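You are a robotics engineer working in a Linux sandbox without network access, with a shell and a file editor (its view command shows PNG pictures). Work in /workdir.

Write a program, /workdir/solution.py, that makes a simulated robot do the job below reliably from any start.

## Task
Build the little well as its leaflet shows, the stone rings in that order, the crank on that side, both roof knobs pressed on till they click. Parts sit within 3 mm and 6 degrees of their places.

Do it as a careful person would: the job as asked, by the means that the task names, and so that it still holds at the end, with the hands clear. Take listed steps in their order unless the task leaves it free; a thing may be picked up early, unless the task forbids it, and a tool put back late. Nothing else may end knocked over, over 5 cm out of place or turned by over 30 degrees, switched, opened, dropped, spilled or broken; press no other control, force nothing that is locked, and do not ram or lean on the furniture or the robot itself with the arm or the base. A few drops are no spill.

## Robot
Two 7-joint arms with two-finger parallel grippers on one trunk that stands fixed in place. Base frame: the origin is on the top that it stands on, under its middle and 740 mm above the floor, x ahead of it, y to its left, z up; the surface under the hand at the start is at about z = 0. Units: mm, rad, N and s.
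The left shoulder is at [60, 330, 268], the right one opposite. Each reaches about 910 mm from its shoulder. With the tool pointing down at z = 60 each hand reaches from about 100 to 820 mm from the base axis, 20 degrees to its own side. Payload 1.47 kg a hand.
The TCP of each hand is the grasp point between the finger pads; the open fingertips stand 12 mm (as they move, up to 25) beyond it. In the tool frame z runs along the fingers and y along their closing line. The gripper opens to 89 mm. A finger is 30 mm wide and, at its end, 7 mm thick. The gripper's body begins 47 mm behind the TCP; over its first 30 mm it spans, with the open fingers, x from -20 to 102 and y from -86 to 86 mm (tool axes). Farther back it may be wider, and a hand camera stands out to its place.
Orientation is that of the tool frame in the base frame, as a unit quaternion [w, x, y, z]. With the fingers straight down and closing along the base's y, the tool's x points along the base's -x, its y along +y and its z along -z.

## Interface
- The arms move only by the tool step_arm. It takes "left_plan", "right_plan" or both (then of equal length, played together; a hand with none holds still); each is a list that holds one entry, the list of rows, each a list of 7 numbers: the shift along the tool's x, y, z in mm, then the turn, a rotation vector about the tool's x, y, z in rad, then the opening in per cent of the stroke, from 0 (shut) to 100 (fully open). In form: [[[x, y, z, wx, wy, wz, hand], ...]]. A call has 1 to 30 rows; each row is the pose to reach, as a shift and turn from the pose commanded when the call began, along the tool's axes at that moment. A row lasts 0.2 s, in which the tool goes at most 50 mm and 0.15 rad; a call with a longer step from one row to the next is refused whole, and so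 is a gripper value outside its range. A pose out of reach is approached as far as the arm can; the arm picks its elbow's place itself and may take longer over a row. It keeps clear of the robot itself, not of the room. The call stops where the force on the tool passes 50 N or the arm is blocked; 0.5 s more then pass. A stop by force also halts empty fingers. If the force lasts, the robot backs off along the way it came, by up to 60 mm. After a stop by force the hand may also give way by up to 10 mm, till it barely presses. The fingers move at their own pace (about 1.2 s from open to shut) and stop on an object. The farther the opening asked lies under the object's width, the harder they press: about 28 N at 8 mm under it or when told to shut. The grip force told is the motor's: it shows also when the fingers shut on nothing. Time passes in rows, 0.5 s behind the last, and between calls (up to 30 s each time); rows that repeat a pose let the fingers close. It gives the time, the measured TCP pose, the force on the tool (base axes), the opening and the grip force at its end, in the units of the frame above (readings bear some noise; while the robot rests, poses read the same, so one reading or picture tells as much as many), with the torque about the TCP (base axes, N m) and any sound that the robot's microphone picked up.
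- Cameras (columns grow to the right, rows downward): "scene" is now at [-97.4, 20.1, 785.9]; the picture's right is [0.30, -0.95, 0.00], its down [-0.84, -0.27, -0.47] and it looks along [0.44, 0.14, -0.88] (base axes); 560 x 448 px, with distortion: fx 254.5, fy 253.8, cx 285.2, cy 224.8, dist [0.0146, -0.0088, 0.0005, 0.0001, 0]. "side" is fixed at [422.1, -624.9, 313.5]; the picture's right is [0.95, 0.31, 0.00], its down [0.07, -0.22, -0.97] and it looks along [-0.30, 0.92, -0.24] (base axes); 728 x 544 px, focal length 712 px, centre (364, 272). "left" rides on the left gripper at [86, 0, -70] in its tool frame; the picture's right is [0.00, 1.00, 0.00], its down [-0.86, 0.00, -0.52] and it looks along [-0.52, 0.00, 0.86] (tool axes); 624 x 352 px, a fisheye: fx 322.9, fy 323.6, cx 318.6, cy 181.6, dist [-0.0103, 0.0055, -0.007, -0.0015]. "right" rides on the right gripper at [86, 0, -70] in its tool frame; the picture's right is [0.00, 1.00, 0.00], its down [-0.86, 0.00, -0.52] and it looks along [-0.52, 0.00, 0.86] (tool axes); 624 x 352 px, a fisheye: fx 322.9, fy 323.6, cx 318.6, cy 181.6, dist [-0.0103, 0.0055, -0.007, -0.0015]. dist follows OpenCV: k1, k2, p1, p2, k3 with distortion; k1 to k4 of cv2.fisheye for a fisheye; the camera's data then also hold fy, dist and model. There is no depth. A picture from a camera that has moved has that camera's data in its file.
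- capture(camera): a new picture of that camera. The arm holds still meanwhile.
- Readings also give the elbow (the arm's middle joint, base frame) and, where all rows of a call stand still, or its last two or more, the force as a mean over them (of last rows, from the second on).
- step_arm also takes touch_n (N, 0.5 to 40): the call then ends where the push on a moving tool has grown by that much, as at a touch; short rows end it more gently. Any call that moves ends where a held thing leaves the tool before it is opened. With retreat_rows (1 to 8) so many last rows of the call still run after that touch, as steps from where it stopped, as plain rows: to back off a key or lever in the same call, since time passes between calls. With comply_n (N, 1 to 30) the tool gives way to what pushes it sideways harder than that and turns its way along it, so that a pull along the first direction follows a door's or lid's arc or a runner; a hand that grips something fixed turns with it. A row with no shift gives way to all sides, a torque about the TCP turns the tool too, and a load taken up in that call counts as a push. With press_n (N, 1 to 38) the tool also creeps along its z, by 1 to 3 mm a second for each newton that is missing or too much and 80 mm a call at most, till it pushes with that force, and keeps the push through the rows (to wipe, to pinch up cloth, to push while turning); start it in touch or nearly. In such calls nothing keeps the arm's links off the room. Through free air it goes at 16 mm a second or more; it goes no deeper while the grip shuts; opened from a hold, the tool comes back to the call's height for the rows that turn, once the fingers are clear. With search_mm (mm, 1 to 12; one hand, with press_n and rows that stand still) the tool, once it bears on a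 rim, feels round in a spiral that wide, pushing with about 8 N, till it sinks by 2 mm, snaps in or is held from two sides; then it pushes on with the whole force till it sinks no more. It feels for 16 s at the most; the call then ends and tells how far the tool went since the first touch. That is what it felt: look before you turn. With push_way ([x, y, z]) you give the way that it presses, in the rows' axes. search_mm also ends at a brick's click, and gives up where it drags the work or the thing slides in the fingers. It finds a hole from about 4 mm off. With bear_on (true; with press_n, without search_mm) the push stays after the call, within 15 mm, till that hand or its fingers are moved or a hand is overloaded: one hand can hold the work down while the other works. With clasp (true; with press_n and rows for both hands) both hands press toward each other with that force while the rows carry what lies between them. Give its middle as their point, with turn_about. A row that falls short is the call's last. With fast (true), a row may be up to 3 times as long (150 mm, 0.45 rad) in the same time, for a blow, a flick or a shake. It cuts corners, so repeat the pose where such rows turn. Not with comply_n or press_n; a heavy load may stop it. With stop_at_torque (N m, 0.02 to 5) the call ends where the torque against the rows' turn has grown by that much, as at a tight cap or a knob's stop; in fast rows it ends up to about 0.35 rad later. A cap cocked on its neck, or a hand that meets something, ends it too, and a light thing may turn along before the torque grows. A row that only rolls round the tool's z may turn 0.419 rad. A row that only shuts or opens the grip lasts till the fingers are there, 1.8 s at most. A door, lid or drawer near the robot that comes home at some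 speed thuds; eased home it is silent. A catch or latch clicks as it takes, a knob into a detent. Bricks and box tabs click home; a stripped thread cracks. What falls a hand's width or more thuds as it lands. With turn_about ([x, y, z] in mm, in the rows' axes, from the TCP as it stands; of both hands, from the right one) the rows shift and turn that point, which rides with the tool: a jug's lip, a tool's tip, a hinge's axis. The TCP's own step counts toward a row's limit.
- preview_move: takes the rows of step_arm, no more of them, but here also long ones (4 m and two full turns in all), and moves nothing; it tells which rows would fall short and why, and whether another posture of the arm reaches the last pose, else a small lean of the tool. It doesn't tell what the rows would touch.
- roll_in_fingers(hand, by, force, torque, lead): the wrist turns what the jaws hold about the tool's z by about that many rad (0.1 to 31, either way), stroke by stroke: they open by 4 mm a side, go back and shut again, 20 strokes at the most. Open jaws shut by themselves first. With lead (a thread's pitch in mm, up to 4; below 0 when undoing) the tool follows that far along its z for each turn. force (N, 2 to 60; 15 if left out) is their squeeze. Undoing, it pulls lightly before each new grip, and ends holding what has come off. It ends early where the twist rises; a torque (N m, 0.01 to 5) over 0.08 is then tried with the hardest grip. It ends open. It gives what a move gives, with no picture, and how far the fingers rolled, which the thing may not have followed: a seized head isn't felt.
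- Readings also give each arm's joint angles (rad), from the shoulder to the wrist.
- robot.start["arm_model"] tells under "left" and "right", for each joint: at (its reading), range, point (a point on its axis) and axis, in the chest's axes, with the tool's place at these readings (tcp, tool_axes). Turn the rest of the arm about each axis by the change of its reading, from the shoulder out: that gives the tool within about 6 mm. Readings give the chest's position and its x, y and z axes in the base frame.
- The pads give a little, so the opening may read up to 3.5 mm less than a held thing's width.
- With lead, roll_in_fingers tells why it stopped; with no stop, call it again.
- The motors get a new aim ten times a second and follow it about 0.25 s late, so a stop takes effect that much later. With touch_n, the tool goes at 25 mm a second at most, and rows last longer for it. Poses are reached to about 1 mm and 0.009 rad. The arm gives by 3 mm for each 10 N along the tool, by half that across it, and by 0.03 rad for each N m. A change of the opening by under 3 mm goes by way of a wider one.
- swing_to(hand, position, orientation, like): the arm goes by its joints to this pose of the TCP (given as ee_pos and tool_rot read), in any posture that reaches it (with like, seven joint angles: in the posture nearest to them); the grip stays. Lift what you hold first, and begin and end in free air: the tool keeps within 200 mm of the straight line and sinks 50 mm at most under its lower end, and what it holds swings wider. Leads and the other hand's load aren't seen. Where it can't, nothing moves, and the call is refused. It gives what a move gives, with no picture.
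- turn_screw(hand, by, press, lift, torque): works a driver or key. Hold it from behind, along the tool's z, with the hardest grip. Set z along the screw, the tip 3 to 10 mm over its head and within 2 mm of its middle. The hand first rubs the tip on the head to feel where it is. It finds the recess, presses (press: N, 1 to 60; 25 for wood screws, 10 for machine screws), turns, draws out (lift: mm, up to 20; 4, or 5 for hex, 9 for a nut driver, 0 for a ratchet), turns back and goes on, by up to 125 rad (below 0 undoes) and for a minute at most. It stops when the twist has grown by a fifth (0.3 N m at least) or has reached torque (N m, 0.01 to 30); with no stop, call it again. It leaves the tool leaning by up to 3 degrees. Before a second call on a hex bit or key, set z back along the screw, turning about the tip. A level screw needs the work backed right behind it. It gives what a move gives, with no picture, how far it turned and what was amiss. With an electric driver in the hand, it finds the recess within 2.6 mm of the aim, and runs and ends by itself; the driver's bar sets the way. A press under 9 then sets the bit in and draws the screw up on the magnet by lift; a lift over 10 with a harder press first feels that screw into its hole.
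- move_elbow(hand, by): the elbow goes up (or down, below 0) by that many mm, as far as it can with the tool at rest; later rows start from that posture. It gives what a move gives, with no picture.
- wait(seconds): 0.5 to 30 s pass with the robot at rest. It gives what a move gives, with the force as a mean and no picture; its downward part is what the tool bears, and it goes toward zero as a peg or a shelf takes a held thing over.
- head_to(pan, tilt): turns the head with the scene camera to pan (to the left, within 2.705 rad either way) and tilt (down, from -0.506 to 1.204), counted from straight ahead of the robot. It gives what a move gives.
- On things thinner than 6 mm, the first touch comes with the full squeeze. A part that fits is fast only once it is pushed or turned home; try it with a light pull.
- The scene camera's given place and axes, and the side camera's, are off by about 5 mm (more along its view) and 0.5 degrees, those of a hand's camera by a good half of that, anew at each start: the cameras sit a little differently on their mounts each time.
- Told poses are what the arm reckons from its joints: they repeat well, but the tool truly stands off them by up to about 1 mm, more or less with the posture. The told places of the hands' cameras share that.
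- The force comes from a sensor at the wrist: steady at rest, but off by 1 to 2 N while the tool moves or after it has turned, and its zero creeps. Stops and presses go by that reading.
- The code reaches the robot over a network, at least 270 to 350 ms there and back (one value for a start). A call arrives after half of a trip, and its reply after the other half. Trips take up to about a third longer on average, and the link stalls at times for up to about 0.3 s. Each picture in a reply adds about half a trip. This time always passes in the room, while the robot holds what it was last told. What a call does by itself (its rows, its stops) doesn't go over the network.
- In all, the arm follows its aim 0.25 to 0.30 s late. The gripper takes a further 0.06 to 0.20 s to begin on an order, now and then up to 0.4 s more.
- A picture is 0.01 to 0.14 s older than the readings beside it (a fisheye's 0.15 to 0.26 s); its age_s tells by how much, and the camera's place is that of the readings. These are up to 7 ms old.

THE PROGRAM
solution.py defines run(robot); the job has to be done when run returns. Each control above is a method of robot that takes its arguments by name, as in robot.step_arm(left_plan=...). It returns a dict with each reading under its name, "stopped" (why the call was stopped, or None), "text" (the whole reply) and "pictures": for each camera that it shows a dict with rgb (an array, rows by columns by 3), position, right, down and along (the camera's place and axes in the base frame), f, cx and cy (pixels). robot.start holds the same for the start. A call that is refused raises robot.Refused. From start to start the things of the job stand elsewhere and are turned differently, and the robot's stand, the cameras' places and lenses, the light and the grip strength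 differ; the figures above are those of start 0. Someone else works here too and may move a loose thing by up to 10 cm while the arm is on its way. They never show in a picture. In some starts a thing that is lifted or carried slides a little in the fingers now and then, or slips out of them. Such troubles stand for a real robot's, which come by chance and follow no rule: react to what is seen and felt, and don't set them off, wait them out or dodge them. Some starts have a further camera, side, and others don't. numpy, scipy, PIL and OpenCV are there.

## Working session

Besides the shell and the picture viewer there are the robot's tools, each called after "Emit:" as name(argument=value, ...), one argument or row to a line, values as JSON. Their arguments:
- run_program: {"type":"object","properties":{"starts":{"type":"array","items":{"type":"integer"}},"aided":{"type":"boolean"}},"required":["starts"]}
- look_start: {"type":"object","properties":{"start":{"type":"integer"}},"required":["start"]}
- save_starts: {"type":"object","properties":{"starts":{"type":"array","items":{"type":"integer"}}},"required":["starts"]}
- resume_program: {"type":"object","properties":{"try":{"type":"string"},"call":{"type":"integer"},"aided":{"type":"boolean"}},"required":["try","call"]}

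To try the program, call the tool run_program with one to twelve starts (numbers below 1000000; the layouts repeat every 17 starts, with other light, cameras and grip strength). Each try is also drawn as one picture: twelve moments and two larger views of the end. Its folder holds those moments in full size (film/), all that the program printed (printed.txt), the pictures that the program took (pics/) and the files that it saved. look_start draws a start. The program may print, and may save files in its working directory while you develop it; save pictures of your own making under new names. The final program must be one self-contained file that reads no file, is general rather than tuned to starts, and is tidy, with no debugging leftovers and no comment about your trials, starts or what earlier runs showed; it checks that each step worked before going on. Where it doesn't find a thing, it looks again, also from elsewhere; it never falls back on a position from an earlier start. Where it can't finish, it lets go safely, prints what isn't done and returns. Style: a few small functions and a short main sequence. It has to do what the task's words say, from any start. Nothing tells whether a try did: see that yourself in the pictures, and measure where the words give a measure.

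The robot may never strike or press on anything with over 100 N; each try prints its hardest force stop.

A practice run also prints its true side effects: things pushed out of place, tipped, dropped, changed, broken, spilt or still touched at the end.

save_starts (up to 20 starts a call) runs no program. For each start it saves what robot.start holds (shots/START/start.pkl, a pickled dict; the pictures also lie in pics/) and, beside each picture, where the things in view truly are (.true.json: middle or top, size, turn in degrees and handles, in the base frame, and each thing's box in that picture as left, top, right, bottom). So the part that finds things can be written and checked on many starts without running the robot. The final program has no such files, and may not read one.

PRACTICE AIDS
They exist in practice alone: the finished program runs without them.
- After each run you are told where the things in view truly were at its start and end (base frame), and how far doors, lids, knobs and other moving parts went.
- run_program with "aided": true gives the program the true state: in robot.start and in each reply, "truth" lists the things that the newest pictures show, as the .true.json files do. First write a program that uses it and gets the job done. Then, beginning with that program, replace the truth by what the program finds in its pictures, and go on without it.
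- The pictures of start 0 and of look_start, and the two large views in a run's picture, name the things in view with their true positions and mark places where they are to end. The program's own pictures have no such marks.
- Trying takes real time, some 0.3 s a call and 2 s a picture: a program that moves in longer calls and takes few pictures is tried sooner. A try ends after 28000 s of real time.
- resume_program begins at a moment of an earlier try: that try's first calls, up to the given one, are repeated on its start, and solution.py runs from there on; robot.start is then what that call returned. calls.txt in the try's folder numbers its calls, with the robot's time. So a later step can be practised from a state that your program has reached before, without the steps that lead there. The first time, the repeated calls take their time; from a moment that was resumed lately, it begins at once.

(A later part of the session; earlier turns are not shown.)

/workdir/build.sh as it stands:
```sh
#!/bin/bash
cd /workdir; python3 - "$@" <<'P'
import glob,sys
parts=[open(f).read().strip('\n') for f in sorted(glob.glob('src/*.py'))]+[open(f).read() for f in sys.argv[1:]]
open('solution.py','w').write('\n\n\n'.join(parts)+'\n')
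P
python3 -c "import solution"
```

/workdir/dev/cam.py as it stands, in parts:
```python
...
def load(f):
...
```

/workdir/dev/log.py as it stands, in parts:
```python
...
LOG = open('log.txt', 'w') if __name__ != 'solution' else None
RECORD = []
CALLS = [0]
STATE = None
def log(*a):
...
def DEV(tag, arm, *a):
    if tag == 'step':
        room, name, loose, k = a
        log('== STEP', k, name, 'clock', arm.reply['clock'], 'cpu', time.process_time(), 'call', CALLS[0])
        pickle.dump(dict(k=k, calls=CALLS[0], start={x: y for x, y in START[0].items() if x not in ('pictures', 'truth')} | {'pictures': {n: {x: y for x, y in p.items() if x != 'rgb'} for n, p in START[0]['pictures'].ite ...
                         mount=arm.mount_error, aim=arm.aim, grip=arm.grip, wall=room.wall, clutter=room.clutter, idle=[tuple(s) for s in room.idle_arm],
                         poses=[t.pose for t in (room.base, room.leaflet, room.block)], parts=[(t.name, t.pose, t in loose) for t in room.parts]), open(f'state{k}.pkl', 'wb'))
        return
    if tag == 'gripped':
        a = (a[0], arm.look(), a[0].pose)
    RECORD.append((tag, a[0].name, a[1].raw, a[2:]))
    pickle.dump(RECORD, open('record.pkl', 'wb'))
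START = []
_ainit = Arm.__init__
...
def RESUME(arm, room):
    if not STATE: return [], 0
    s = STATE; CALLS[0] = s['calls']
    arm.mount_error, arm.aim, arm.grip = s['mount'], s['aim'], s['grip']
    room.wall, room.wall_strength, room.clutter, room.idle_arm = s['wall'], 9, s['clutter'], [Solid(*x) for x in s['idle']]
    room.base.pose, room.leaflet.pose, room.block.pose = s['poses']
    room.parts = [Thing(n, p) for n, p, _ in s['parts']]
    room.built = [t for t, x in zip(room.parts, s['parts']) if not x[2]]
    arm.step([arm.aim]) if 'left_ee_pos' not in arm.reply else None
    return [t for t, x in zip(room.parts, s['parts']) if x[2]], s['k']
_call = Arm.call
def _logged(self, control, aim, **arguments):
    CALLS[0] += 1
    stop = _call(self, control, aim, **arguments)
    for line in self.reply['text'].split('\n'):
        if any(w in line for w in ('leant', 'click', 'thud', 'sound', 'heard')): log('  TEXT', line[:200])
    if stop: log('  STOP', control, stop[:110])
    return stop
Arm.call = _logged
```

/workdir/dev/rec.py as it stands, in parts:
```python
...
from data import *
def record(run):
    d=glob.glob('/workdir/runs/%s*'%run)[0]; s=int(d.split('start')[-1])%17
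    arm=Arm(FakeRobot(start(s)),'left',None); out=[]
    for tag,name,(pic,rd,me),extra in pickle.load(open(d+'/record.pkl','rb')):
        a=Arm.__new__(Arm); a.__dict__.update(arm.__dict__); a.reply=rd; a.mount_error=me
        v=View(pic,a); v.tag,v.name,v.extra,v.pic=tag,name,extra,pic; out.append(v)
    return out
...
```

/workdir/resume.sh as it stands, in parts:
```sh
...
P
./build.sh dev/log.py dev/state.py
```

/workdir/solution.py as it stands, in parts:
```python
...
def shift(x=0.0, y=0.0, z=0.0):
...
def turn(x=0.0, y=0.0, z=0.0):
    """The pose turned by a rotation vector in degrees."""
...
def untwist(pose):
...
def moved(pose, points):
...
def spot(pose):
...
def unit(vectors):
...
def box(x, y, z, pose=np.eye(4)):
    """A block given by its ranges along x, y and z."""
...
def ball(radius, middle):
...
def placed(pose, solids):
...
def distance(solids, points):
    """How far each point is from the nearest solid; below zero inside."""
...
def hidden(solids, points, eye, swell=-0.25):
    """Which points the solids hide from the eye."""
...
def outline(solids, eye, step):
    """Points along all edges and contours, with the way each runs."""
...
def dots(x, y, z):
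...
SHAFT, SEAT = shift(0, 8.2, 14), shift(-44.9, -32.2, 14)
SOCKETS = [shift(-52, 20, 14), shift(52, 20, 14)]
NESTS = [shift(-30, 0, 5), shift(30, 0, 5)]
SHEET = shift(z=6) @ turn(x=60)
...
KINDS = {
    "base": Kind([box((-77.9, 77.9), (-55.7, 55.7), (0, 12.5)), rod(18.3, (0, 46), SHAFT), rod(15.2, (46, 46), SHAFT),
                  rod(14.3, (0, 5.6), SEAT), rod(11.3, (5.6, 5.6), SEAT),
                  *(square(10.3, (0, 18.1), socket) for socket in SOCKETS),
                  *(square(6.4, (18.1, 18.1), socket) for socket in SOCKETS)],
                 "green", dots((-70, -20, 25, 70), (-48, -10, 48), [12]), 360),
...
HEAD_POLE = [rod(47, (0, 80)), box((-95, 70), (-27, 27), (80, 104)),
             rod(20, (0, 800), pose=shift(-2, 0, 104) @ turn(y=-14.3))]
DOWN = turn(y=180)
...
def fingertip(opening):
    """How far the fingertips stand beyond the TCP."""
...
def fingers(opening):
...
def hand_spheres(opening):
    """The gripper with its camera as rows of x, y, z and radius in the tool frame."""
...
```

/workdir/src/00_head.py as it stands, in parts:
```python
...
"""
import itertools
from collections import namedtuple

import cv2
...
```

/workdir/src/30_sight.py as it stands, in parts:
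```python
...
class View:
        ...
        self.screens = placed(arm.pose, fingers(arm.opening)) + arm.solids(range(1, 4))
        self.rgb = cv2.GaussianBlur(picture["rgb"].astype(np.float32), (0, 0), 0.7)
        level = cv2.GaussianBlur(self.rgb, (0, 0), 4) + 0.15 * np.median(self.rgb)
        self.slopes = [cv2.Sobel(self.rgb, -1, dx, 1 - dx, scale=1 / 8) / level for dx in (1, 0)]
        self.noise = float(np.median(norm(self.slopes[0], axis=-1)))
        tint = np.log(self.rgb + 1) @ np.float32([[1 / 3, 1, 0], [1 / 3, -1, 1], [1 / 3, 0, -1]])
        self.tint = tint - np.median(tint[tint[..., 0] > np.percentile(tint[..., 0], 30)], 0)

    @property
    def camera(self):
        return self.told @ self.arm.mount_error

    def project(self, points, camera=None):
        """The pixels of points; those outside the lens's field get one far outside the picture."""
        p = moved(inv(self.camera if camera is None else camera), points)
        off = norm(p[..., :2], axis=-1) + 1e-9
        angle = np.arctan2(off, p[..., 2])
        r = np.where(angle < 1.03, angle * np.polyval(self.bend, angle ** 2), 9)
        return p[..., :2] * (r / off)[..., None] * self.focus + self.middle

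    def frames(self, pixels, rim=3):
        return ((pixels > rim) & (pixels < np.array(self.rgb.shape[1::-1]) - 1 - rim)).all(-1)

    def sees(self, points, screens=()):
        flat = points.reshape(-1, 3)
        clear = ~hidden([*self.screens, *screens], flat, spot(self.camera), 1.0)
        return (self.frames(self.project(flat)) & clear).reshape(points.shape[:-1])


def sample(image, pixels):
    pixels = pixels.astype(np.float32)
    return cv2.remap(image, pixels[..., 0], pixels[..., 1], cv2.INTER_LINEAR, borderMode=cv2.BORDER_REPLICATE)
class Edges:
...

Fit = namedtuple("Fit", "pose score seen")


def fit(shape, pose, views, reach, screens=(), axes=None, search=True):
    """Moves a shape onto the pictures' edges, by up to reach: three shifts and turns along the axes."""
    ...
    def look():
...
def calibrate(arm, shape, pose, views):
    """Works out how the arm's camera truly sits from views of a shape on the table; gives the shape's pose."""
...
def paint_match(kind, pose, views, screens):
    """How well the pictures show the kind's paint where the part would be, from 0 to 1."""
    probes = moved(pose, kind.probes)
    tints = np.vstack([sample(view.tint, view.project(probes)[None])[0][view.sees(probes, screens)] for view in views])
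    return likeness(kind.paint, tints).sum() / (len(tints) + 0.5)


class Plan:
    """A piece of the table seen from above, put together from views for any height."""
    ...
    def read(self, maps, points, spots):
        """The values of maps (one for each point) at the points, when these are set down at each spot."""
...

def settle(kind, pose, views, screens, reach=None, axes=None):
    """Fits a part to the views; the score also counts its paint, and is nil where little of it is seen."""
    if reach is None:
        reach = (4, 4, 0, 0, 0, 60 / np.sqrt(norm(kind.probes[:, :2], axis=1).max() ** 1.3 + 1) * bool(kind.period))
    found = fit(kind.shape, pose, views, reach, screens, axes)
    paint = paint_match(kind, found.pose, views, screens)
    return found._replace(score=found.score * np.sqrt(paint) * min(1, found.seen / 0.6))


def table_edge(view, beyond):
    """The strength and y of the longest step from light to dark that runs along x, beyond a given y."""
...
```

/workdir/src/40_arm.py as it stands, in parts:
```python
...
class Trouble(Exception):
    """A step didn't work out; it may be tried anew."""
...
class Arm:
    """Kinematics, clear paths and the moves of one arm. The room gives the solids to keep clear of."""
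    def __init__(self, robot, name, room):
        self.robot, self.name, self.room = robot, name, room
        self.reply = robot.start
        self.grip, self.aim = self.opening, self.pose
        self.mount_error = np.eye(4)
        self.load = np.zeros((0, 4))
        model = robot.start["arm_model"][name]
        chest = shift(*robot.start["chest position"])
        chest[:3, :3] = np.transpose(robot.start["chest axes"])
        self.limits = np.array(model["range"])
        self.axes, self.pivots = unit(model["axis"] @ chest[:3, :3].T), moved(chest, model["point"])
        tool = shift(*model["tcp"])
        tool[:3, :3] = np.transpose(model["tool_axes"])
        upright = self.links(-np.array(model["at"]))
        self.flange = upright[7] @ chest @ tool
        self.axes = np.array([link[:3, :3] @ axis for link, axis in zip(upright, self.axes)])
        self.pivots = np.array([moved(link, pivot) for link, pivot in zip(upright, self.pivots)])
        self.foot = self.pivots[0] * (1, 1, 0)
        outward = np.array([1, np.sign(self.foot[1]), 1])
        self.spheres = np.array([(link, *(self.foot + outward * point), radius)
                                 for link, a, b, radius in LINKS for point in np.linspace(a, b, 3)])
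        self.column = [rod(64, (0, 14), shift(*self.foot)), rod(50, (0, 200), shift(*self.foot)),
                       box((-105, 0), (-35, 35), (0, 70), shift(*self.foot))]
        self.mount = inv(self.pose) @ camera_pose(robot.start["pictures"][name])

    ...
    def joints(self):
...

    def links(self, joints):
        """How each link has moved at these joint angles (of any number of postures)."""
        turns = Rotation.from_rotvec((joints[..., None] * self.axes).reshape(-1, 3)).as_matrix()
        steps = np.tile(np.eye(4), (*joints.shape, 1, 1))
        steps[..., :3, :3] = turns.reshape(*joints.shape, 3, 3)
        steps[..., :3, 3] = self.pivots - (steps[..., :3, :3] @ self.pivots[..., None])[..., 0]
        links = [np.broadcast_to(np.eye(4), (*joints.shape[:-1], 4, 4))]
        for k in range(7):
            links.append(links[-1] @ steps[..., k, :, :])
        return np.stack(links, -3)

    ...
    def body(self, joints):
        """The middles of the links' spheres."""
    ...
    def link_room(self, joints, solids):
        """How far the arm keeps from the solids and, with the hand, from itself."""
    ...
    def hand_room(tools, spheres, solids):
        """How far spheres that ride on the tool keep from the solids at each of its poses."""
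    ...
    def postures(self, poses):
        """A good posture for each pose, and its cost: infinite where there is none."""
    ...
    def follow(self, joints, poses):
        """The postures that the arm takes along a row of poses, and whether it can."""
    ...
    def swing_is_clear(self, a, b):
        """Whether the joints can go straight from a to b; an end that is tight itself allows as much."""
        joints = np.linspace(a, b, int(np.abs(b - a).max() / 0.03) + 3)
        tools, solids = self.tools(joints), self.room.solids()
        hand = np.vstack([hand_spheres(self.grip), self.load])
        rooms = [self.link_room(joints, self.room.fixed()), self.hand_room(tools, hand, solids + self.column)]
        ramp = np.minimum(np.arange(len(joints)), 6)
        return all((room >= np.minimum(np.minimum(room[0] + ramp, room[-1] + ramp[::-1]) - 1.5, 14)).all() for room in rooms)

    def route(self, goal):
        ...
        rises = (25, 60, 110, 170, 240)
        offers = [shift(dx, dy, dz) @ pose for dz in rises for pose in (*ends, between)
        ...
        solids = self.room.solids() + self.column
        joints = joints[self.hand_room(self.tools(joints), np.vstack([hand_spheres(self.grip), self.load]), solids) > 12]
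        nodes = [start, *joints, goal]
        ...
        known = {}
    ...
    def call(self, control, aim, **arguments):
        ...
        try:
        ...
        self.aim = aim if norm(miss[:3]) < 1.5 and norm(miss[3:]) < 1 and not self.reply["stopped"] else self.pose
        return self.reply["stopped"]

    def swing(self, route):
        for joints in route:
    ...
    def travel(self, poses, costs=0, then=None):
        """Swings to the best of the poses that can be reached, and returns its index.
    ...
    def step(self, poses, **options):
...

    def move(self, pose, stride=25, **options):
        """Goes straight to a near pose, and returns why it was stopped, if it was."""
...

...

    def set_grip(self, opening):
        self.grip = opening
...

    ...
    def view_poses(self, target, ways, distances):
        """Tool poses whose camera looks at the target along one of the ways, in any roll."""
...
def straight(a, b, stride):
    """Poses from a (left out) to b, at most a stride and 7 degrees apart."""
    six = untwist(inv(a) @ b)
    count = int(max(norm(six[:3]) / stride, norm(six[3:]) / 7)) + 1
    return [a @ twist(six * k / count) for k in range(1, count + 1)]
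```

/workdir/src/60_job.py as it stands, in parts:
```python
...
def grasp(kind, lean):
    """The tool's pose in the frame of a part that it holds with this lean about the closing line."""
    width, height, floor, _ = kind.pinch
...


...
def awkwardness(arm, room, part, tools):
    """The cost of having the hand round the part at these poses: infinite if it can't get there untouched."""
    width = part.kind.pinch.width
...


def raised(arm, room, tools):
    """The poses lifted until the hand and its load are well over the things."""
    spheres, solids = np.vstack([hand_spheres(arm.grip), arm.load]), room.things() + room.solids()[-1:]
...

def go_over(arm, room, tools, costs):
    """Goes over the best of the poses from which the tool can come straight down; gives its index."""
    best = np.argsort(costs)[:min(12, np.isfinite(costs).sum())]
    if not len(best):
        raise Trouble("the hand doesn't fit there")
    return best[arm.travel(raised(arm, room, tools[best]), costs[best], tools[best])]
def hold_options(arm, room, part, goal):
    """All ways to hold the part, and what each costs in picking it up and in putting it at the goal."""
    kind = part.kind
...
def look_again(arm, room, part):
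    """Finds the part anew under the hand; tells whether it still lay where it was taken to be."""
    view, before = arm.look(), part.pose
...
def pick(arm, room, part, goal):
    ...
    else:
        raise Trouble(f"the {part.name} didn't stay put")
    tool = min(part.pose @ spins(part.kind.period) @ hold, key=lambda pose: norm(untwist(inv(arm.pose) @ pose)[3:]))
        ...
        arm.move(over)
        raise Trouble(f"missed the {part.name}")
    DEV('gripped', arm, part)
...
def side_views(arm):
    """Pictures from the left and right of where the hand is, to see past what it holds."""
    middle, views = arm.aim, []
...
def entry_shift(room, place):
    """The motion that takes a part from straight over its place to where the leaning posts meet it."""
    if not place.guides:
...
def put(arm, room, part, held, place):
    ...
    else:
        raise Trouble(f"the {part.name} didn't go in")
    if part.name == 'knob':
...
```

```bash
cd /workdir && cat > src/50_room.py <<'E'
# ---------------------------------------------------------------- finding things

SURE = 0.24  # a fit that scores less isn't believed


class Thing:
    """A thing of the kit. Its riders are the parts that stand in it or on it."""

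    def __init__(self, name, pose=None):
        self.name, self.kind, self.pose, self.riders = name, KINDS[name], pose, []

    @property
    def solids(self):
        return [] if self.pose is None else placed(self.pose, self.kind.shape)

    @property
    def laden(self):
        """Its kind, with the riders as part of the shape."""
        if not self.riders:
            return self.kind
        more = placed(inv(self.pose), [solid for rider in self.riders for solid in rider.solids])
        return self.kind._replace(shape=self.kind.shape + more, period=360)

    def move_to(self, pose):
        for rider in self.riders:
            rider.pose = pose @ inv(self.pose) @ rider.pose
        self.pose = pose


class Room:
    """What is known of the place. Things not known are taken to be no higher than the clutter."""

    def __init__(self):
        self.wall, self.wall_strength, self.clutter = 2000, 0.12, 275
        self.base, self.leaflet, self.block = Thing("base"), Thing("leaflet"), Thing("block")
        self.idle_arm, self.parts, self.views = [], [], []
        self.vacant, self.shunned = [], []

    @property
    def posts(self):
        """The posts that stand on the base, by the number of their socket."""
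        return {int(spot(inv(self.base.pose) @ part.pose)[0] > 0): part for part in self.base.riders if part.name == "post"}

    def fixed(self):
        wall = box((-500, 1500), (self.wall, self.wall + 500), (0, 1500))
        return [wall, *HEAD_POLE, *self.idle_arm, *self.leaflet.solids[:1]]

    def things(self, but=()):
        return [solid for thing in (self.base, self.block, *self.parts) if thing not in but for solid in thing.solids]

    def floor(self):
        return [box((-500, 1500), (-1500, 1500), (-50, self.clutter))]

    def solids(self):
        return self.fixed() + self.things() + self.floor()

    def note(self, view):
        """Keeps a view of the table, and takes the wall to stand just behind the table's edge in it."""
        self.views.append(view)
        strength, edge = table_edge(view, int(spot(view.camera)[1]) + 30)
        if strength > self.wall_strength:
            self.wall, self.wall_strength = edge + 5, strength

    def search(self, thing, views, middle, half, yaws=None):
        """The best fit for a thing within half of the middle, apart from the other things."""
        kind, others = thing.laden, self.things([thing, *thing.riders])
        plan = Plan(views, middle[:2], half, HEAD_POLE + others)
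        guesses = plan.guesses(thing.kind, np.eye(4), yaws or range(0, kind.period or 1, 5))
        fits = [settle(kind, pose, views, HEAD_POLE + others) for pose in guesses]
        fits = [found for found in fits if np.median(distance(others, moved(found.pose, kind.probes))) > 2]
        return max(fits, key=lambda found: found.score, default=NOTHING)


def look_down(arm, x, y, heights, turned=0):
    """Takes a picture of the table round a spot, with its long side about along y unless turned."""
    ways = [moved(turn(z=around) @ turn(y=lean), (0, 0, -1)) for around, lean in [(0, 0), *((a, 15) for a in range(0, 360, 60))]]
    poses = arm.view_poses(np.array([x, y, 0]), ways, heights)
    cameras = turn(z=turned) @ poses @ arm.mount
    try:
        arm.travel(poses, 100 * (1 + cameras[:, 2, 2]) + 10 * (1 + poses[:, 2, 2]) + 8 * abs(cameras[:, 0, 0]))
    except Trouble:
        return []
    arm.room.note(arm.look())
    return arm.room.views[-1:]


def park(arm, room):
    arm.travel([shift(*(arm.foot + (270, -50, 350))) @ turn(z=yaw) @ DOWN for yaw in range(-60, 61, 30)])
    room.idle_arm = arm.solids(range(1, 8)) + [ball(110, moved(arm.pose, (20, 0, -70)))]


def find_base(arm, room):
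    start = spot(arm.pose)[1] - 100
    for x, dy in itertools.product((280, 480, 150), (0, -250, 250, -500)):
        views = look_down(arm, x, start + dy, (400, 440))
        found = room.search(room.base, views, (x, start + dy), (300, 450)) if views else NOTHING
        if found.score > SURE:
            room.base.pose = found.pose
            return
    raise Trouble("didn't find the base")


def find_leaflet(arm, room):
    x, y, _ = spot(room.base.pose)
    for dy in (0, 150, -150, 300, -300):
        look_down(arm, x + 200, y + dy, (400, 440))
        found = room.search(room.leaflet, room.views, (x + 280, y), (160, 500), range(-110, -69))
        if found.score > SURE:
            room.leaflet.pose, room.clutter = found.pose, 170
            return
    raise Trouble("didn't find the leaflet")


def find(arm, room, thing, around):
    """Finds a thing on the table in the views so far, or else in new ones, first from over a spot."""
    x, y, _ = spot(room.base.pose)
    lookouts = [(x + dx, y + dy) for dx in (-130, 130) for dy in (-190, 0, 190)]
    lookouts = [around[:2], *sorted(lookouts, key=lambda at: norm(at - around[:2]))]
    for k, at in enumerate(lookouts * 2):
        found = room.search(thing, room.views[-6:], (x, y), (360, 420)) if room.views else NOTHING
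        log('find', thing.name, k, found.score, None if found.pose is None else untwist(found.pose))
        if found.score > SURE:
            thing.move_to(found.pose)
            return
        look_down(arm, *at, (270, 310), 90 * (k >= len(lookouts)))
    raise Trouble(f"didn't find the {thing.name}")


def find_posts(room):
    """Finds which way the two posts stand in their block."""
    block = room.block
    block.pose = settle(block.kind, block.pose, room.views, (), (8, 8, 0, 0, 0, 4)).pose
    ways = [[block.pose @ nest @ turn(z=yaw) for yaw in range(0, 360, 90)] for nest in NESTS]
    poses = [max(way, key=lambda pose: fit(KINDS["post"].shape, pose, room.views, (2, 2, 0, 0, 0, 2), block.solids).score)
             for way in ways]
    block.riders = [Thing("post", pose) for pose in poses]
    room.parts = list(block.riders)


def calibrate_on_base(arm, room):
    views = []
    for yaw in (90, 180, 270):
        offers = list(itertools.product((0, -20, 20), (115, 145, 185)))
        arm.travel([shift(*spot(room.base.pose)[:2], z) @ turn(z=yaw + more) @ DOWN for more, z in offers],
                   [abs(more) / 4 + z / 4 for more, z in offers])
        views.append(arm.look())
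    room.base.pose = calibrate(arm, room.base.kind.shape, room.base.pose, views)


def survey(arm, room):
    """Finds the base, the leaflet and all parts, and calibrates the hand's camera."""
    find_base(arm, room)
    find_leaflet(arm, room)
    x, y, _ = spot(room.base.pose)
    for dx, dy in ((110, 170), (-110, 170), (-130, -150), (110, -150)):
        look_down(arm, x + dx, y + dy, (300, 340))
    find(arm, room, room.block, np.array([x, y + 150]))
    find_posts(room)
    room.clutter = 55
    calibrate_on_base(arm, room)
    find_posts(room)
    for name in ("roof", "beam", "windlass", "red ring", "cream ring", "grey ring", "grey ring", "knob", "knob", "pail"):
        room.parts.append(Thing(name))
        find(arm, room, room.parts[-1], np.array([x - 100, y + 100]))
E
cat > src/55_leaflet.py <<'E'
# ---------------------------------------------------------------- reading the leaflet

# Patches of the sheet: the flanks of the rings in steps 2 and 3, in the order in which they go on,
# and the two ends of the well as drawn from above, where the crank may stand out.
RING_MARKS = [dots(u + np.r_[-10:-4.9:0.5, 5:10.1:0.5], v + np.r_[-4:3.1:0.5], [0])
              for u, v in ((-50, 222.5), (-50, 240), (50.5, 225), (50.5, 241))]
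CRANK_MARKS = [dots(u + np.r_[-6:6.1:0.5], np.r_[43:53:0.5], [0]) for u in (170, 78)]

# Where a part belongs on the base, how far above that it meets what guides it, and the sockets whose posts do that.
Place = namedtuple("Place", "pose depth guides", defaults=[()])


def inks(arm, room, marks):
    """Yields the tints in patches of the leaflet, against its paper, from one viewpoint after another."""
    leaflet = room.leaflet
    for far, aside, tilt in itertools.product((175, 215), (0, 15, -15), (0, 15)):
        sheet = leaflet.pose @ SHEET
        way = (sheet @ turn(-tilt, aside))[:3, 2] * -1
        poses = arm.view_poses(moved(sheet, np.vstack(marks).mean(0)), [way], [far])
        try:
            arm.travel(poses, 30 * abs((poses @ arm.mount)[:, 2, 0]))
        except Trouble:
            continue
        view = arm.look()
        leaflet.pose = fit(leaflet.kind.shape, leaflet.pose, [view, *room.views[:2]], (8, 8, 0, 0, 0, 2)).pose
        if view.sees(moved(leaflet.pose @ SHEET, np.vstack(marks))).all():
            around = [mark.mean(0) + dots(np.r_[-24:25:2], np.r_[-6:7:2], [0]) for mark in marks]
            tints, papers = ([view.tints(moved(leaflet.pose @ SHEET, mark)) for mark in some] for some in (marks, around))
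            yield [tint - paper[paper[:, 0] > np.percentile(paper[:, 0], 80)].mean(0) for tint, paper in zip(tints, papers)]


def lead(values):
    """By how much the greatest value exceeds the next."""
    return np.diff(np.sort(values))[-1]


def read_rings(arm, room):
    """The rings from the bottom up: the reddest drawn is the red one, and the warmest other one the cream one."""
    for patches in inks(arm, room, RING_MARKS):
        tints = np.array([patch[patch[:, 0] < np.median(patch[:, 0])].mean(0) for patch in patches])
        red = tints[:, 1].argmax()
        warmth = np.where(np.arange(4) == red, -1, tints[:, 1] + tints[:, 2])
        log('rings', tints[:, 1], warmth)
        if lead(tints[:, 1]) > 0.06 and lead(warmth) > 0.02:
            return [{red: "red ring", warmth.argmax(): "cream ring"}.get(k, "grey ring") for k in range(4)]
    raise Trouble("couldn't read the order of the rings")


def read_crank(arm, room):
    """The windlass's turn on the base: 0 with its crank on the right, 180 with it on the left."""
    for patches in inks(arm, room, CRANK_MARKS):
        wood = [np.percentile(patch[:, 1], 98) for patch in patches]
        log('crank', np.array(wood))
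        if lead(wood) > 0.05:
            return 180 * np.argmax(wood)
    raise Trouble("couldn't read the side of the crank")


def read_steps(arm, room):
    rings, crank = read_rings(arm, room), read_crank(arm, room)
    return [*((name, Place(SHAFT @ shift(z=12 * k), 46 - 12 * k)) for k, name in enumerate(rings)),
            ("pail", Place(SEAT, 6)),
            *(("post", Place(socket, 18)) for socket in SOCKETS[::-1]),
            ("windlass", Place(shift(0, 8.3, 87.6) @ turn(z=crank), 9, (0, 1))),
            ("beam", Place(shift(0, 20, 126), 45, (0, 1))),
            ("roof", Place(shift(0, 20, 127), 35, (0, 1))),
            *(("knob", Place(SOCKETS[k] @ shift(z=150), 7, (k,))) for k in (0, 1))]
E
cat > src/60_pick.py <<'E'
# ---------------------------------------------------------------- picking up

LEANS = np.array([0, 8, -8, 16, -16, 24, -24, 32, -32])
GAP = 7  # between each open finger and the part


def grasp(kind, lean):
    """The tool's pose in the frame of a part that it holds with this lean about the closing line."""
    width, height, floor, _ = kind.pinch
    aside = np.clip(lean / 2, -9, 9)
    over = (height - floor - (15 - abs(aside)) * np.sin(np.radians(abs(lean)))) / np.cos(np.radians(lean))
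    return shift(z=height) @ turn(y=lean) @ DOWN @ shift(aside, 0, over - fingertip(width))


def spins(period):
    return np.array([turn(z=yaw) for yaw in range(0, 360, period or 15)])


def awkwardness(arm, room, part, tools):
    """The cost of having the hand round the part at these poses: infinite if it can't get there untouched."""
    width = part.kind.pinch.width
    spheres = np.vstack([hand_spheres(width), hand_spheres(width + 2 * GAP)])
    solids = room.things([part]) + room.fixed() + arm.column
    clear = np.min([arm.hand_room(shift(z=rise) @ tools, spheres, solids) for rise in (0, 15, 35)], 0)
    low = arm.hand_room(tools, spheres[spheres[:, 3] > 10], room.floor()) < 0
    cost = 40 / np.maximum(clear, 1) + 8 * low + arm.postures(tools)[1] / 2
    for pose in room.shunned:
        near = norm((tools - pose)[:, :2, 3], axis=1) < 80
        cost += 20 * near * np.exp(-2 * ((tools - pose)[:, :3, :3] ** 2).sum((1, 2)))
    return np.where(clear > 1, cost, np.inf)


def raised(arm, room, tools):
    """The poses lifted until the hand and its load are well over the things."""
    rises, solids = np.arange(150, 0, -6), room.things() + room.floor()
    clear = np.cumprod([arm.hand_room(shift(z=rise) @ tools, arm.hand, solids) > 12 for rise in rises], 0)
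    return np.array([shift(z=rises[max(count - 1, 0)]) @ tool for count, tool in zip(clear.sum(0), tools)])


def lift(arm, room):
    arm.move(raised(arm, room, arm.aim[None])[0], 15)


def go_over(arm, room, tools, costs):
    """Goes over the best of the poses from which the tool can come straight down; gives its index."""
    best = np.argsort(costs)[:min(12, np.isfinite(costs).sum())]
    if not len(best):
        raise Trouble("the hand doesn't fit there")
    return best[arm.travel(raised(arm, room, tools[best]), costs[best], tools[best])]


def come_down(arm, tool, force):
    """Goes over the pose and then down to it; tells whether a touch stopped it."""
    arm.move(shift(z=max(spot(arm.aim)[2] - spot(tool)[2], 0)) @ tool)
    return arm.feel(tool, 5, force)


def hold_options(arm, room, part, goal):
    """All ways to hold the part, and what each costs in picking it up and in putting it at the goal."""
    kind = part.kind
    yaws = np.array([turn(z=yaw + half) for yaw in kind.pinch.yaws for half in (0, 180)])
    holds = yaws @ np.array([grasp(kind, lean) for lean in LEANS])[:, None]
    take, give = (awkwardness(arm, room, part, pose @ holds.reshape(-1, 4, 4)).reshape(holds.shape[:2])
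                  for pose in (part.pose, goal))
    if kind.period == 0:
        give = give.min(1, keepdims=True)
    if kind.period == 180:
        give = np.minimum(give[:, ::2], give[:, 1::2]).repeat(2, 1)
    return holds.reshape(-1, 4, 4), (take + give + abs(LEANS)[:, None] / 2).ravel()


def apart(kind, a, b):
    """How far a part's ends are from each other's in two poses, whichever way round it looks the same."""
    ends = kind.probes[[0, -1]] * (bool(kind.period), bool(kind.period), 1)
    return min(norm(moved(a, ends) - moved(b @ spin, ends), axis=1).max() for spin in spins(kind.period))


def look_again(arm, room, part):
    """Finds the part anew under the hand; tells whether it still lay where it was taken to be."""
    thing = room.block if part in room.block.riders else part
    view, before = arm.look(), thing.pose
    found = settle(thing.laden, before, [view], room.things([thing, *thing.riders]))
    other = room.search(thing, [view], spot(before), (170, 170))
    log('look', part.name, found.score, untwist(inv(before) @ found.pose)[[0, 1, 5]], 'other', other.score, apart(thing.kind, before, other.pose) if other.score else None)
    DEV('hover', arm, part, view, before, found.pose)
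    found = other if other.score > 1.1 * found.score else found
    if found.score > SURE:
        thing.move_to(found.pose)
    else:
        room.views = [view]
        find(arm, room, thing, spot(before))
    return found.score > SURE and apart(thing.kind, before, thing.pose) < 8


def pick(arm, room, part, goal):
    """Picks the part up in a way that lets it be put at the goal."""
    kind = part.kind
    arm.set_grip(kind.pinch.width + 2 * GAP)
    for _ in range(4):
        holds, costs = hold_options(arm, room, part, goal)
        hold = holds[go_over(arm, room, part.pose @ holds, costs)]
        if look_again(arm, room, part):
            break
    else:
        raise Trouble(f"the {part.name} didn't stay put")
    tool = min(part.pose @ spins(kind.period) @ hold, key=lambda pose: norm(untwist(inv(arm.pose) @ pose)[3:]))
    if come_down(arm, tool, 5):
        raise Trouble(f"touched something on the way to the {part.name}")
    view = arm.look()
    found = fit(kind.shape, part.pose, [view], (2, 2, 0, 0, 0, 2), room.things([part]))
    log('between', found.score, found.seen, untwist(inv(part.pose) @ found.pose)[[0, 1, 5]], 'hold', untwist(inv(DOWN) @ tool)[3:])
    DEV('between', arm, part, view, part.pose)
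    if found.score < SURE:
        raise Trouble(f"the {part.name} isn't between the fingers")
    arm.set_grip(0)
    log('shut', arm.opening)
    if abs(arm.opening - kind.pinch.width + 1) > 4:
        raise Trouble(f"missed the {part.name}")
    if part in room.block.riders:
        room.block.riders.remove(part)
    elif spot(part.pose)[2] < 2:
        room.vacant.append(part.pose)
    arm.carry(part, inv(hold))
    lift(arm, room)
E
cat > src/70_put.py <<'E'
# ---------------------------------------------------------------- putting in place

# Tries at an opening, in steps along the camera's way of looking, which is measured worst, and across it.
NUDGES = 0.9 * np.array([(0, 0), (0, 0), (1, 0), (-1, 0), (0, 1), (0, -1), (2, 0), (-2, 0), (1, 1), (-1, -1), (1, -1), (-1, 1)])


def measure_hold(arm, room, views):
    """Works out from pictures how the part sits in the fingers, where it may have slid."""
    part = arm.part
    for view in views:
        pose, shape = view.tool @ arm.held, part.kind.shape
        pinch = view.tool @ shift(*moved(arm.held, (0, 0, part.kind.pinch.height)))
        firm = fit(shape, pose, [view], (1.5, 1.5, 0.3, 1, 1.5, 0.5), room.things(), pinch)
        slid = fit(shape, pose, [view], (4, 1, 9, 1, 10, 1), room.things(), pinch)
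        six = lambda found: untwist(inv(pinch) @ found.pose @ inv(pose) @ pinch)
        log('hold firm', firm.score, six(firm)[[0, 1, 4]], 'slid', slid.score, six(slid)[[0, 2, 4]], 'SLID' * (slid.score > 1.2 * firm.score))
        DEV('measure', arm, part, view, arm.held, room.base.pose)
        found = slid if slid.score > 1.2 * firm.score else firm
        if found.score < SURE:
            raise Trouble(f"can't make out the {part.name} in the fingers")
        arm.carry(part, inv(view.tool) @ found.pose)
        view.screens += placed(found.pose, shape)


def measure_base(room, views):
    """Sets the base's pose right, as this posture of the arm sees it, and works out how the posts lean."""
    base = room.base
    found = fit(base.kind.shape, base.pose, views, (3, 3, 1, 0, 0, 1), room.things([base]))
    log('base', found.score, found.seen, untwist(inv(base.pose) @ found.pose)[[0, 1, 2, 5]])
    if found.score > 0.35:
        base.move_to(found.pose)
    for post in room.posts.values() if len(views) > 1 else ():
        found = fit(post.kind.shape, post.pose, views, (0.5, 0.5, 0, 3, 3, 1), room.things([post]), post.pose @ shift(z=9))
        log('  post', found.score, found.seen, moved(inv(room.base.pose) @ found.pose, (0, 0, 157))[:2])
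        if found.score > 0.35:
            post.pose = found.pose


def side_views(arm):
    """Pictures from the left and right of where the hand is, to see past what it holds."""
    middle, views = arm.aim, []
    for side in (1, -1):
        poses = [shift(*side * far * middle[:3, 1] + (0, 0, up)) @ middle for far in (90, 65, 40) for up in (0, 30)]
        arm.move(next(filter(arm.can_move, poses), middle))
        views.append(arm.look())
        arm.move(middle)
    return views


def entry_shift(room, place):
    """The motion that takes a part from straight over its place to where the leaning posts meet it."""
    if not place.guides:
        return np.eye(4)
    height = (0, 0, 157 if spot(place.pose)[2] > 112 else 87)
    upright = np.array([moved(room.base.pose @ SOCKETS[k], height)[:2] for k in place.guides])
    leaning = np.array([moved(room.posts[k].pose, height)[:2] for k in place.guides])
    ways = [(points[-1] - points[0]) @ (1, 1j) for points in (upright, leaning)]
    yaw = np.angle(ways[1] * ways[0].conjugate(), deg=True) if len(place.guides) > 1 else 0
    return shift(*leaning.mean(0)) @ turn(z=yaw) @ shift(*-upright.mean(0))


def bring(arm, room, place):
    """Carries the part over its place and measures both; gives the pose on the base that the part is to take."""
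    goals = place.pose @ spins(arm.part.kind.period)
    tools = room.base.pose @ goals @ inv(arm.held)
    blind = [hidden(room.things(), moved(tool, arm.load[:, :3]), spot(tool @ arm.mount)).mean()
             for tool in shift(z=place.depth) @ tools]
    goal = goals[go_over(arm, room, tools, awkwardness(arm, room, arm.part, tools) + 40 * np.array(blind))]
    views = side_views(arm) if place.guides else [arm.look()]
    measure_hold(arm, room, views)
    measure_base(room, views)
    return goal


def insert(arm, room, place, goal, nudge):
    """Lowers the part into its place, bringing leaning posts upright with it; gives how far it stayed short."""
    ahead = unit(arm.aim[:3, 0] * (1, 1, 0))
    home = shift(*nudge[0] * ahead + nudge[1] * np.cross(ahead, (0, 0, 1))) @ room.base.pose @ goal @ inv(arm.held)
    entry = entry_shift(room, place) @ home
    if arm.part.name == "knob":
        home = entry
    if not (come_down(arm, shift(z=place.depth + 4) @ entry, 5) or arm.feel(shift(z=place.depth - 5) @ entry, 1.5, 5)):
        if not arm.feel(shift(z=min(2, place.depth - 5)) @ home, 4, 8):
            arm.feel(shift(z=-4) @ home, 1, 6)
    log('insert', nudge, 'short', spot(arm.pose)[2] - spot(home)[2], 'of', place.depth, 'foot', (spot(arm.pose @ arm.held) - spot(home @ arm.held))[:2])
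    return spot(arm.pose)[2] - spot(home)[2]


def put(arm, room, place):
    """Puts the held part in its place and lets go of it."""
    goal, part = bring(arm, room, place), arm.part
    for nudge in NUDGES:
        short = insert(arm, room, place, goal, nudge)
        if -3.5 < short < min(4, place.depth - 2.5):
            release(arm, room, room.base.pose @ goal)
            return
        DEV('down', arm, part, arm.look(), arm.held, room.base.pose)
        if 0.7 < short - place.depth < 8:
            # It met the rim early, so it is farther along the camera's line of sight than it seemed.
            sight = spot(arm.held) - spot(arm.mount)
            arm.carry(part, shift(*sight * (place.depth - short) / (arm.aim[2, :3] @ sight)) @ arm.held)
        arm.move(shift(z=max(place.depth - short, 0) + 14) @ arm.aim, 8)
        measure_hold(arm, room, [arm.look()])
    raise Trouble(f"the {part.name} didn't go in")


def release(arm, room, pose):
    part = arm.part
    arm.carry(None, None)
    part.pose = pose
    arm.set_grip(part.kind.pinch.width + 2 * GAP)
    lift(arm, room)


def is_in_place(arm, room, part, place):
    """Looks from both sides whether the part sits where it belongs, and if so counts it to the base."""
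    views = side_views(arm)
    measure_base(room, views)
    goals = room.base.pose @ place.pose @ spins(part.kind.period)
    middle = shift(z=part.kind.probes[:, 2].mean())
    goal = min(goals, key=lambda goal: norm(goal - part.pose))
    found = fit(part.kind.shape, goal, views, (5, 5, 5, 4, 4, 4 * bool(part.kind.period)), room.things([part]), goal @ middle)
    off = untwist(inv(goal @ middle) @ found.pose @ middle)
    log('check', found.score, found.seen, off)
    for view in views: DEV('check', arm, part, view, goal)
    if found.score > SURE and norm(off[:2]) < 6 and abs(off[2]) < 3 and norm(off[3:5]) < 6:
        part.pose = found.pose if part.name == "post" else goal
        room.base.riders.append(part)
        return True
    return False
E
cat > src/80_job.py <<'E'
# ---------------------------------------------------------------- the job

def recover(arm, room, part):
    """After trouble: lifts the hand, and finds the part again if it has left the fingers."""
    room.shunned.append(arm.pose)
    if arm.part:
        arm.set_grip(0)
    if arm.part and arm.opening < 3:
        arm.carry(None, None)
        room.views = []
    if not arm.part:
        arm.set_grip(part.kind.pinch.width + 2 * GAP)
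    lift(arm, room)
    if part.pose is None and not arm.part:
        find(arm, room, part, spot(arm.pose))


def fit_part(arm, room, name, place):
    """Does one step of the leaflet, trying anew after trouble."""
    goal = room.base.pose @ place.pose
    parts = [part for part in room.parts if part.name == name and part not in room.base.riders]
    part = min(parts, key=lambda part: hold_options(arm, room, part, goal)[1].min()) if len(parts) > 1 else parts[0]
    room.shunned = []
    for _ in range(5):
        try:
            if not arm.part:
                pick(arm, room, part, goal)
            put(arm, room, place)
            if is_in_place(arm, room, part, place):
                return
            raise Trouble(f"the {name} doesn't sit right")
        except Trouble as trouble:
            print(f"Trying anew: {trouble}")
            log('TROUBLE', str(trouble), arm.reply['clock'], spot(arm.pose))
            recover(arm, room, part)
    raise Trouble(f"gave up on the {name}")


def run(robot):
    room = Room()
    arm = Arm(robot, "left", room)
    steps = RESUME(arm, room)
    if not steps:
        room.wall = 13 + arm.leftmost()
        park(Arm(robot, "right", room), room)
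        survey(arm, room)
        steps = read_steps(arm, room)
        log('wall', room.wall, 'base', untwist(room.base.pose), len(room.views))
    while steps:
        DEV('step', arm, room, steps)
        fit_part(arm, room, *steps[0])
        steps.pop(0)
    log('END', arm.reply['clock'], time.process_time())
E
rm src/60_job.py
python3 - <<'E'
p='src/30_sight.py'; s=open(p).read()
s=s.replace('''Fit = namedtuple("Fit", "pose score seen")
''','''Fit = namedtuple("Fit", "pose score seen")
NOTHING = Fit(None, 0.0, 0.0)
''')
s=s.replace('''        return (self.frames(self.project(flat)) & clear).reshape(points.shape[:-1])
''','''        return (self.frames(self.project(flat)) & clear).reshape(points.shape[:-1])

    def tints(self, points):
        return sample(self.tint, self.project(points)[None])[0]
''')
s=s.replace("sample(view.tint, view.project(probes)[None])[0][view.sees(probes, screens)]","view.tints(probes)[view.sees(probes, screens)]")
s=s.replace('''def settle(kind, pose, views, screens, reach=None, axes=None):''','''def settle(kind, pose, views, screens, reach=None):''')
s=s.replace('''        reach = (4, 4, 0, 0, 0, 60 / np.sqrt(norm(kind.probes[:, :2], axis=1).max() ** 1.3 + 1) * bool(kind.period))
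    found = fit(kind.shape, pose, views, reach, screens, axes)''','''        reach = (4, 4, 0, 0, 0, np.clip(100 / (1 + np.abs(kind.probes[:, :2]).max()), 4, 20) * bool(kind.period))
    found = fit(kind.shape, pose, views, reach, screens)''')
open(p,'w').write(s)
p='src/40_arm.py'; s=open(p).read()
s=s.replace('''        self.load = np.zeros((0, 4))
        model''','''        self.carry(None, None)
        self.sounds = []
        model''')
s=s.replace('''    def links(self, joints):''','''    @property
    def hand(self):
        """The gripper and its load as spheres in the tool's frame."""
        return np.vstack([hand_spheres(self.grip), self.load])

    def carry(self, part, held):
        """Notes which part the fingers hold, and its pose in the tool's frame."""
        self.part, self.held, self.load = part, held, np.zeros((0, 4))
        if part:
            points = outline(placed(held, part.kind.shape), spot(self.mount), 16)[0]
            points = np.unique(np.rint(points / 3), axis=0) * 3
            self.load, part.pose = np.column_stack([points, np.full(len(points), 2)]), None

    def leftmost(self):
        """The greatest y that the arm takes up."""
        return max((self.body(self.joints)[:, 1] + self.spheres[:, 4]).max(),
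                   (moved(self.pose, self.hand[:, :3])[:, 1] + self.hand[:, 3]).max())

    def links(self, joints):''')
s=s.replace('''        hand = np.vstack([hand_spheres(self.grip), self.load])
        rooms = [self.link_room(joints, self.room.fixed()), self.hand_room(tools, hand, solids + self.column)]''','''        rooms = [self.link_room(joints, self.room.fixed()), self.hand_room(tools, self.hand, solids + self.column)]''')
s=s.replace('np.vstack([hand_spheres(self.grip), self.load]), solids) > 12]','self.hand, solids) > 12]')
s=s.replace('''        hand = np.vstack([hand_spheres(self.grip), self.load])
        clear = np.flatnonzero(self.hand_room(poses, hand,''','''        clear = np.flatnonzero(self.hand_room(poses, self.hand,''')
s=s.replace('''        return self.reply["stopped"]

    def swing''','''        self.sounds += re.findall(r"snap|click|pop", " ".join(re.findall(r"heard:.*", self.reply["text"])))
        if self.part and self.opening < self.part.kind.pinch.width - 6:
            raise Trouble(f"the {self.part.name} slipped out of the fingers")
        return self.reply["stopped"]

    def swing''')
a=s.index('    def move(self'); b=s.index('    def set_grip(')
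s=s[:a]+'''    def move(self, pose, stride=25):
        """Goes straight to a near pose."""
        stop = self.step(straight(self.aim, pose, stride))
        if stop:
            raise Trouble(f"a move was stopped: {stop}")

    def feel(self, pose, stride, force):
        """Goes straight to a near pose unless it meets this force; tells whether it did."""
        return bool(self.step(straight(self.aim, pose, stride), touch_n=force))

    def can_move(self, pose):
        """Whether the straight way to a near pose is clear."""
        poses = straight(self.aim, pose, 15)
        return (self.hand_room(np.array(poses), self.hand, self.room.solids() + self.column).min() > 5
                and self.follow(self.joints[None], poses))

'''+s[b:]
s=s.replace('''    """Poses from a (left out) to b, at most a stride and 7 degrees apart."""''','''    """Up to 30 poses from a (left out) to b, about a stride and at most 7 degrees apart."""''')
s=s.replace('count = int(max(norm(six[:3]) / stride, norm(six[3:]) / 7)) + 1','count = min(int(max(norm(six[:3]) / stride, norm(six[3:]) / 7)) + 1, 30)')
open(p,'w').write(s)
p='src/00_head.py'; s=open(p).read()
s=s.replace('import itertools\n','import itertools\nimport re\n'); open(p,'w').write(s)
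p='src/80_job.py'; s=open(p).read()
s=s.replace('''    if arm.part:
        arm.set_grip(0)
    if arm.part and arm.opening < 3:
        arm.carry(None, None)
        room.views = []
''','''    if arm.part:
        try:
            arm.set_grip(0)
        except Trouble:
            arm.carry(None, None)
            room.views = []
''')
open(p,'w').write(s)
p='dev/log.py'; s=open(p).read()
a=s.index("        room, name, loose, k = a"); b=s.index("        return\n    if tag == 'gripped'")
s=s[:a]+'''        room, steps = a; k = 12 - len(steps)
        log('== STEP', k, steps[0][0], 'clock', arm.reply['clock'], 'cpu', time.process_time(), 'call', CALLS[0])
        pickle.dump(dict(k=k, calls=CALLS[0], start={x: y for x, y in START[0].items() if x not in ('pictures', 'truth')} | {'pictures': {n: {x: y for x, y in p.items() if x != 'rgb'} for n, p in START[0]['pictures'].items()}},
                         mount=arm.mount_error, aim=arm.aim, grip=arm.grip, wall=room.wall, clutter=room.clutter, idle=[tuple(s) for s in room.idle_arm], vacant=room.vacant, steps=[(n, tuple(p)) for n, p in steps],
                         poses=[t.pose for t in (room.base, room.leaflet, room.block)], parts=[(t.name, t.pose, t in room.base.riders, t in room.block.riders) for t in room.parts]), open(f'state{k}.pkl', 'wb'))
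'''+s[b:]
a=s.index("    room.parts = [Thing(n, p)"); b=s.index("_call = Arm.call")
s=s[:a]+'''    room.parts = [Thing(n, p) for n, p, *_ in s['parts']]; room.vacant = s['vacant']
    room.base.riders, room.block.riders = ([t for t, x in zip(room.parts, s['parts']) if x[k]] for k in (2, 3))
    arm.step([arm.aim])
    return [(n, Place(*p)) for n, p in s['steps']]
'''+s[b:]
s=s.replace("if not STATE: return [], 0","if not STATE: return []")
a=s.index("    stop = _call(self"); b=s.index("Arm.call = _logged")
s=s[:a]+'''    try:
        return _call(self, control, aim, **arguments)
    finally:
        for line in self.reply['text'].split('\\n'):
            if any(w in line for w in ('leant', 'click', 'thud', 'sound', 'heard')): log('  TEXT', line[:200])
        stop = self.reply['stopped']
        if stop and 'changed by as much as was asked' not in stop: log('  STOP', control, stop[:160], 'opening', self.opening)
'''+s[b:]
s=s.replace("    pickle.dump(RECORD, open('record.pkl', 'wb'))\n","    pickle.dump(RECORD.pop(), RECFILE); RECFILE.flush()\n").replace("RECORD = []\n","RECORD = []\nRECFILE = open('record.pks', 'wb') if LOG else None\n")
open(p,'w').write(s)
p='dev/rec.py'; s=open(p).read()
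s=s.replace("def record(run):","def items(d):\n    if os.path.exists(d+'/record.pkl'): return pickle.load(open(d+'/record.pkl','rb'))\n    f=open(d+'/record.pks','rb'); out=[]\n    while f.peek(1): out.append(pickle.load(f))\n    return out\ndef record(run,only=None):")
s=s.replace("in pickle.load(open(d+'/record.pkl','rb')):\n","in items(d):\n        if only and name not in only: continue\n")
open(p,'w').write(s)
E
./build.sh dev/log.py && python3 -m pyflakes solution.py 2>/dev/null | head; df -h /workdir | tail -1
```

```text
/dev/vda        252G  1.9G   80G   3% /
```

Emit:
run_program(
  starts=[26],
)

```text
start 26: the program ran to its end; ended at 647 s after 357 calls; force stops 0; side effects: none; picture: runs/018_start26/film.png
truly, at the start (base frame, mm): grey stone ring middle [386.0, -2.0, 6.0], turned 102.0 degrees; cream stone ring middle [121.0, 8.0, 6.0], turned -17.0 degrees; grey stone ring middle [298.0, 19.0, 6.0], turned -71.0 degrees; red stone ring middle [216.0, -83.0, 6.0], turned 117.0 degrees; well post middle [200.0, 313.0, 84.0], turned -178.0 degrees; well post middle [260.0, 315.0, 84.0], turned -178.0 degrees; windlass middle [397.0, 144.0, 6.0], turned -90.0 degrees; tie beam middle [325.0, 239.0, 5.0], turned 89.0 degrees; well roof middle [375.0, 386.0, 18.0], turned -164.0 degrees; toy pail middle [414.0, 267.0, 17.0], turned 82.0 degrees; roof knob middle [138.0, 66.0, 9.0], turned 52.0 degrees; roof knob middle [154.0, -142.0, 9.0], turned -78.0 degrees; burner cap middle [406.0, -235.0, 7.0], turned 90.0 degrees; well leaflet middle [575.0, 156.0, 133.0], turned -91.0 degrees; pan support middle [251.0, -275.0, 25.0], turned 92.0 degrees; post block middle [231.0, 308.0, 12.0], turned 92.0 degrees
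truly, at the end (base frame, mm): grey stone ring middle [245.0, 149.0, 20.0], turned 98.0 degrees; cream stone ring middle [243.0, 150.0, 32.0], turned -92.0 degrees; grey stone ring middle [244.0, 150.0, 44.0], turned -43.0 degrees; red stone ring middle [245.0, 149.0, 56.0], turned 161.0 degrees; well post middle [250.0, 202.0, 92.0], turned -90.0 degrees; well post middle [250.0, 98.0, 92.0], turned -90.0 degrees; windlass middle [250.0, 139.0, 94.0], turned -90.0 degrees; tie beam middle [257.0, 150.0, 131.0], turned 90.0 degrees; well roof middle [257.0, 150.0, 146.0], turned 90.0 degrees; toy pail middle [204.0, 194.0, 31.0], turned 86.0 degrees; roof knob middle [256.0, 98.0, 173.0], turned 52.0 degrees; roof knob middle [256.0, 202.0, 173.0], turned -3.0 degrees; well base middle [236.0, 150.0, 30.0], turned -90.0 degrees; post block middle [231.0, 308.0, 12.0], turned 92.0 degrees; gas ring middle [296.0, -490.0, 42.0], turned -90.0 degrees; well leaflet middle [575.0, 156.0, 133.0], turned -91.0 degrees
Trying anew: the grey ring isn't between the fingers
```

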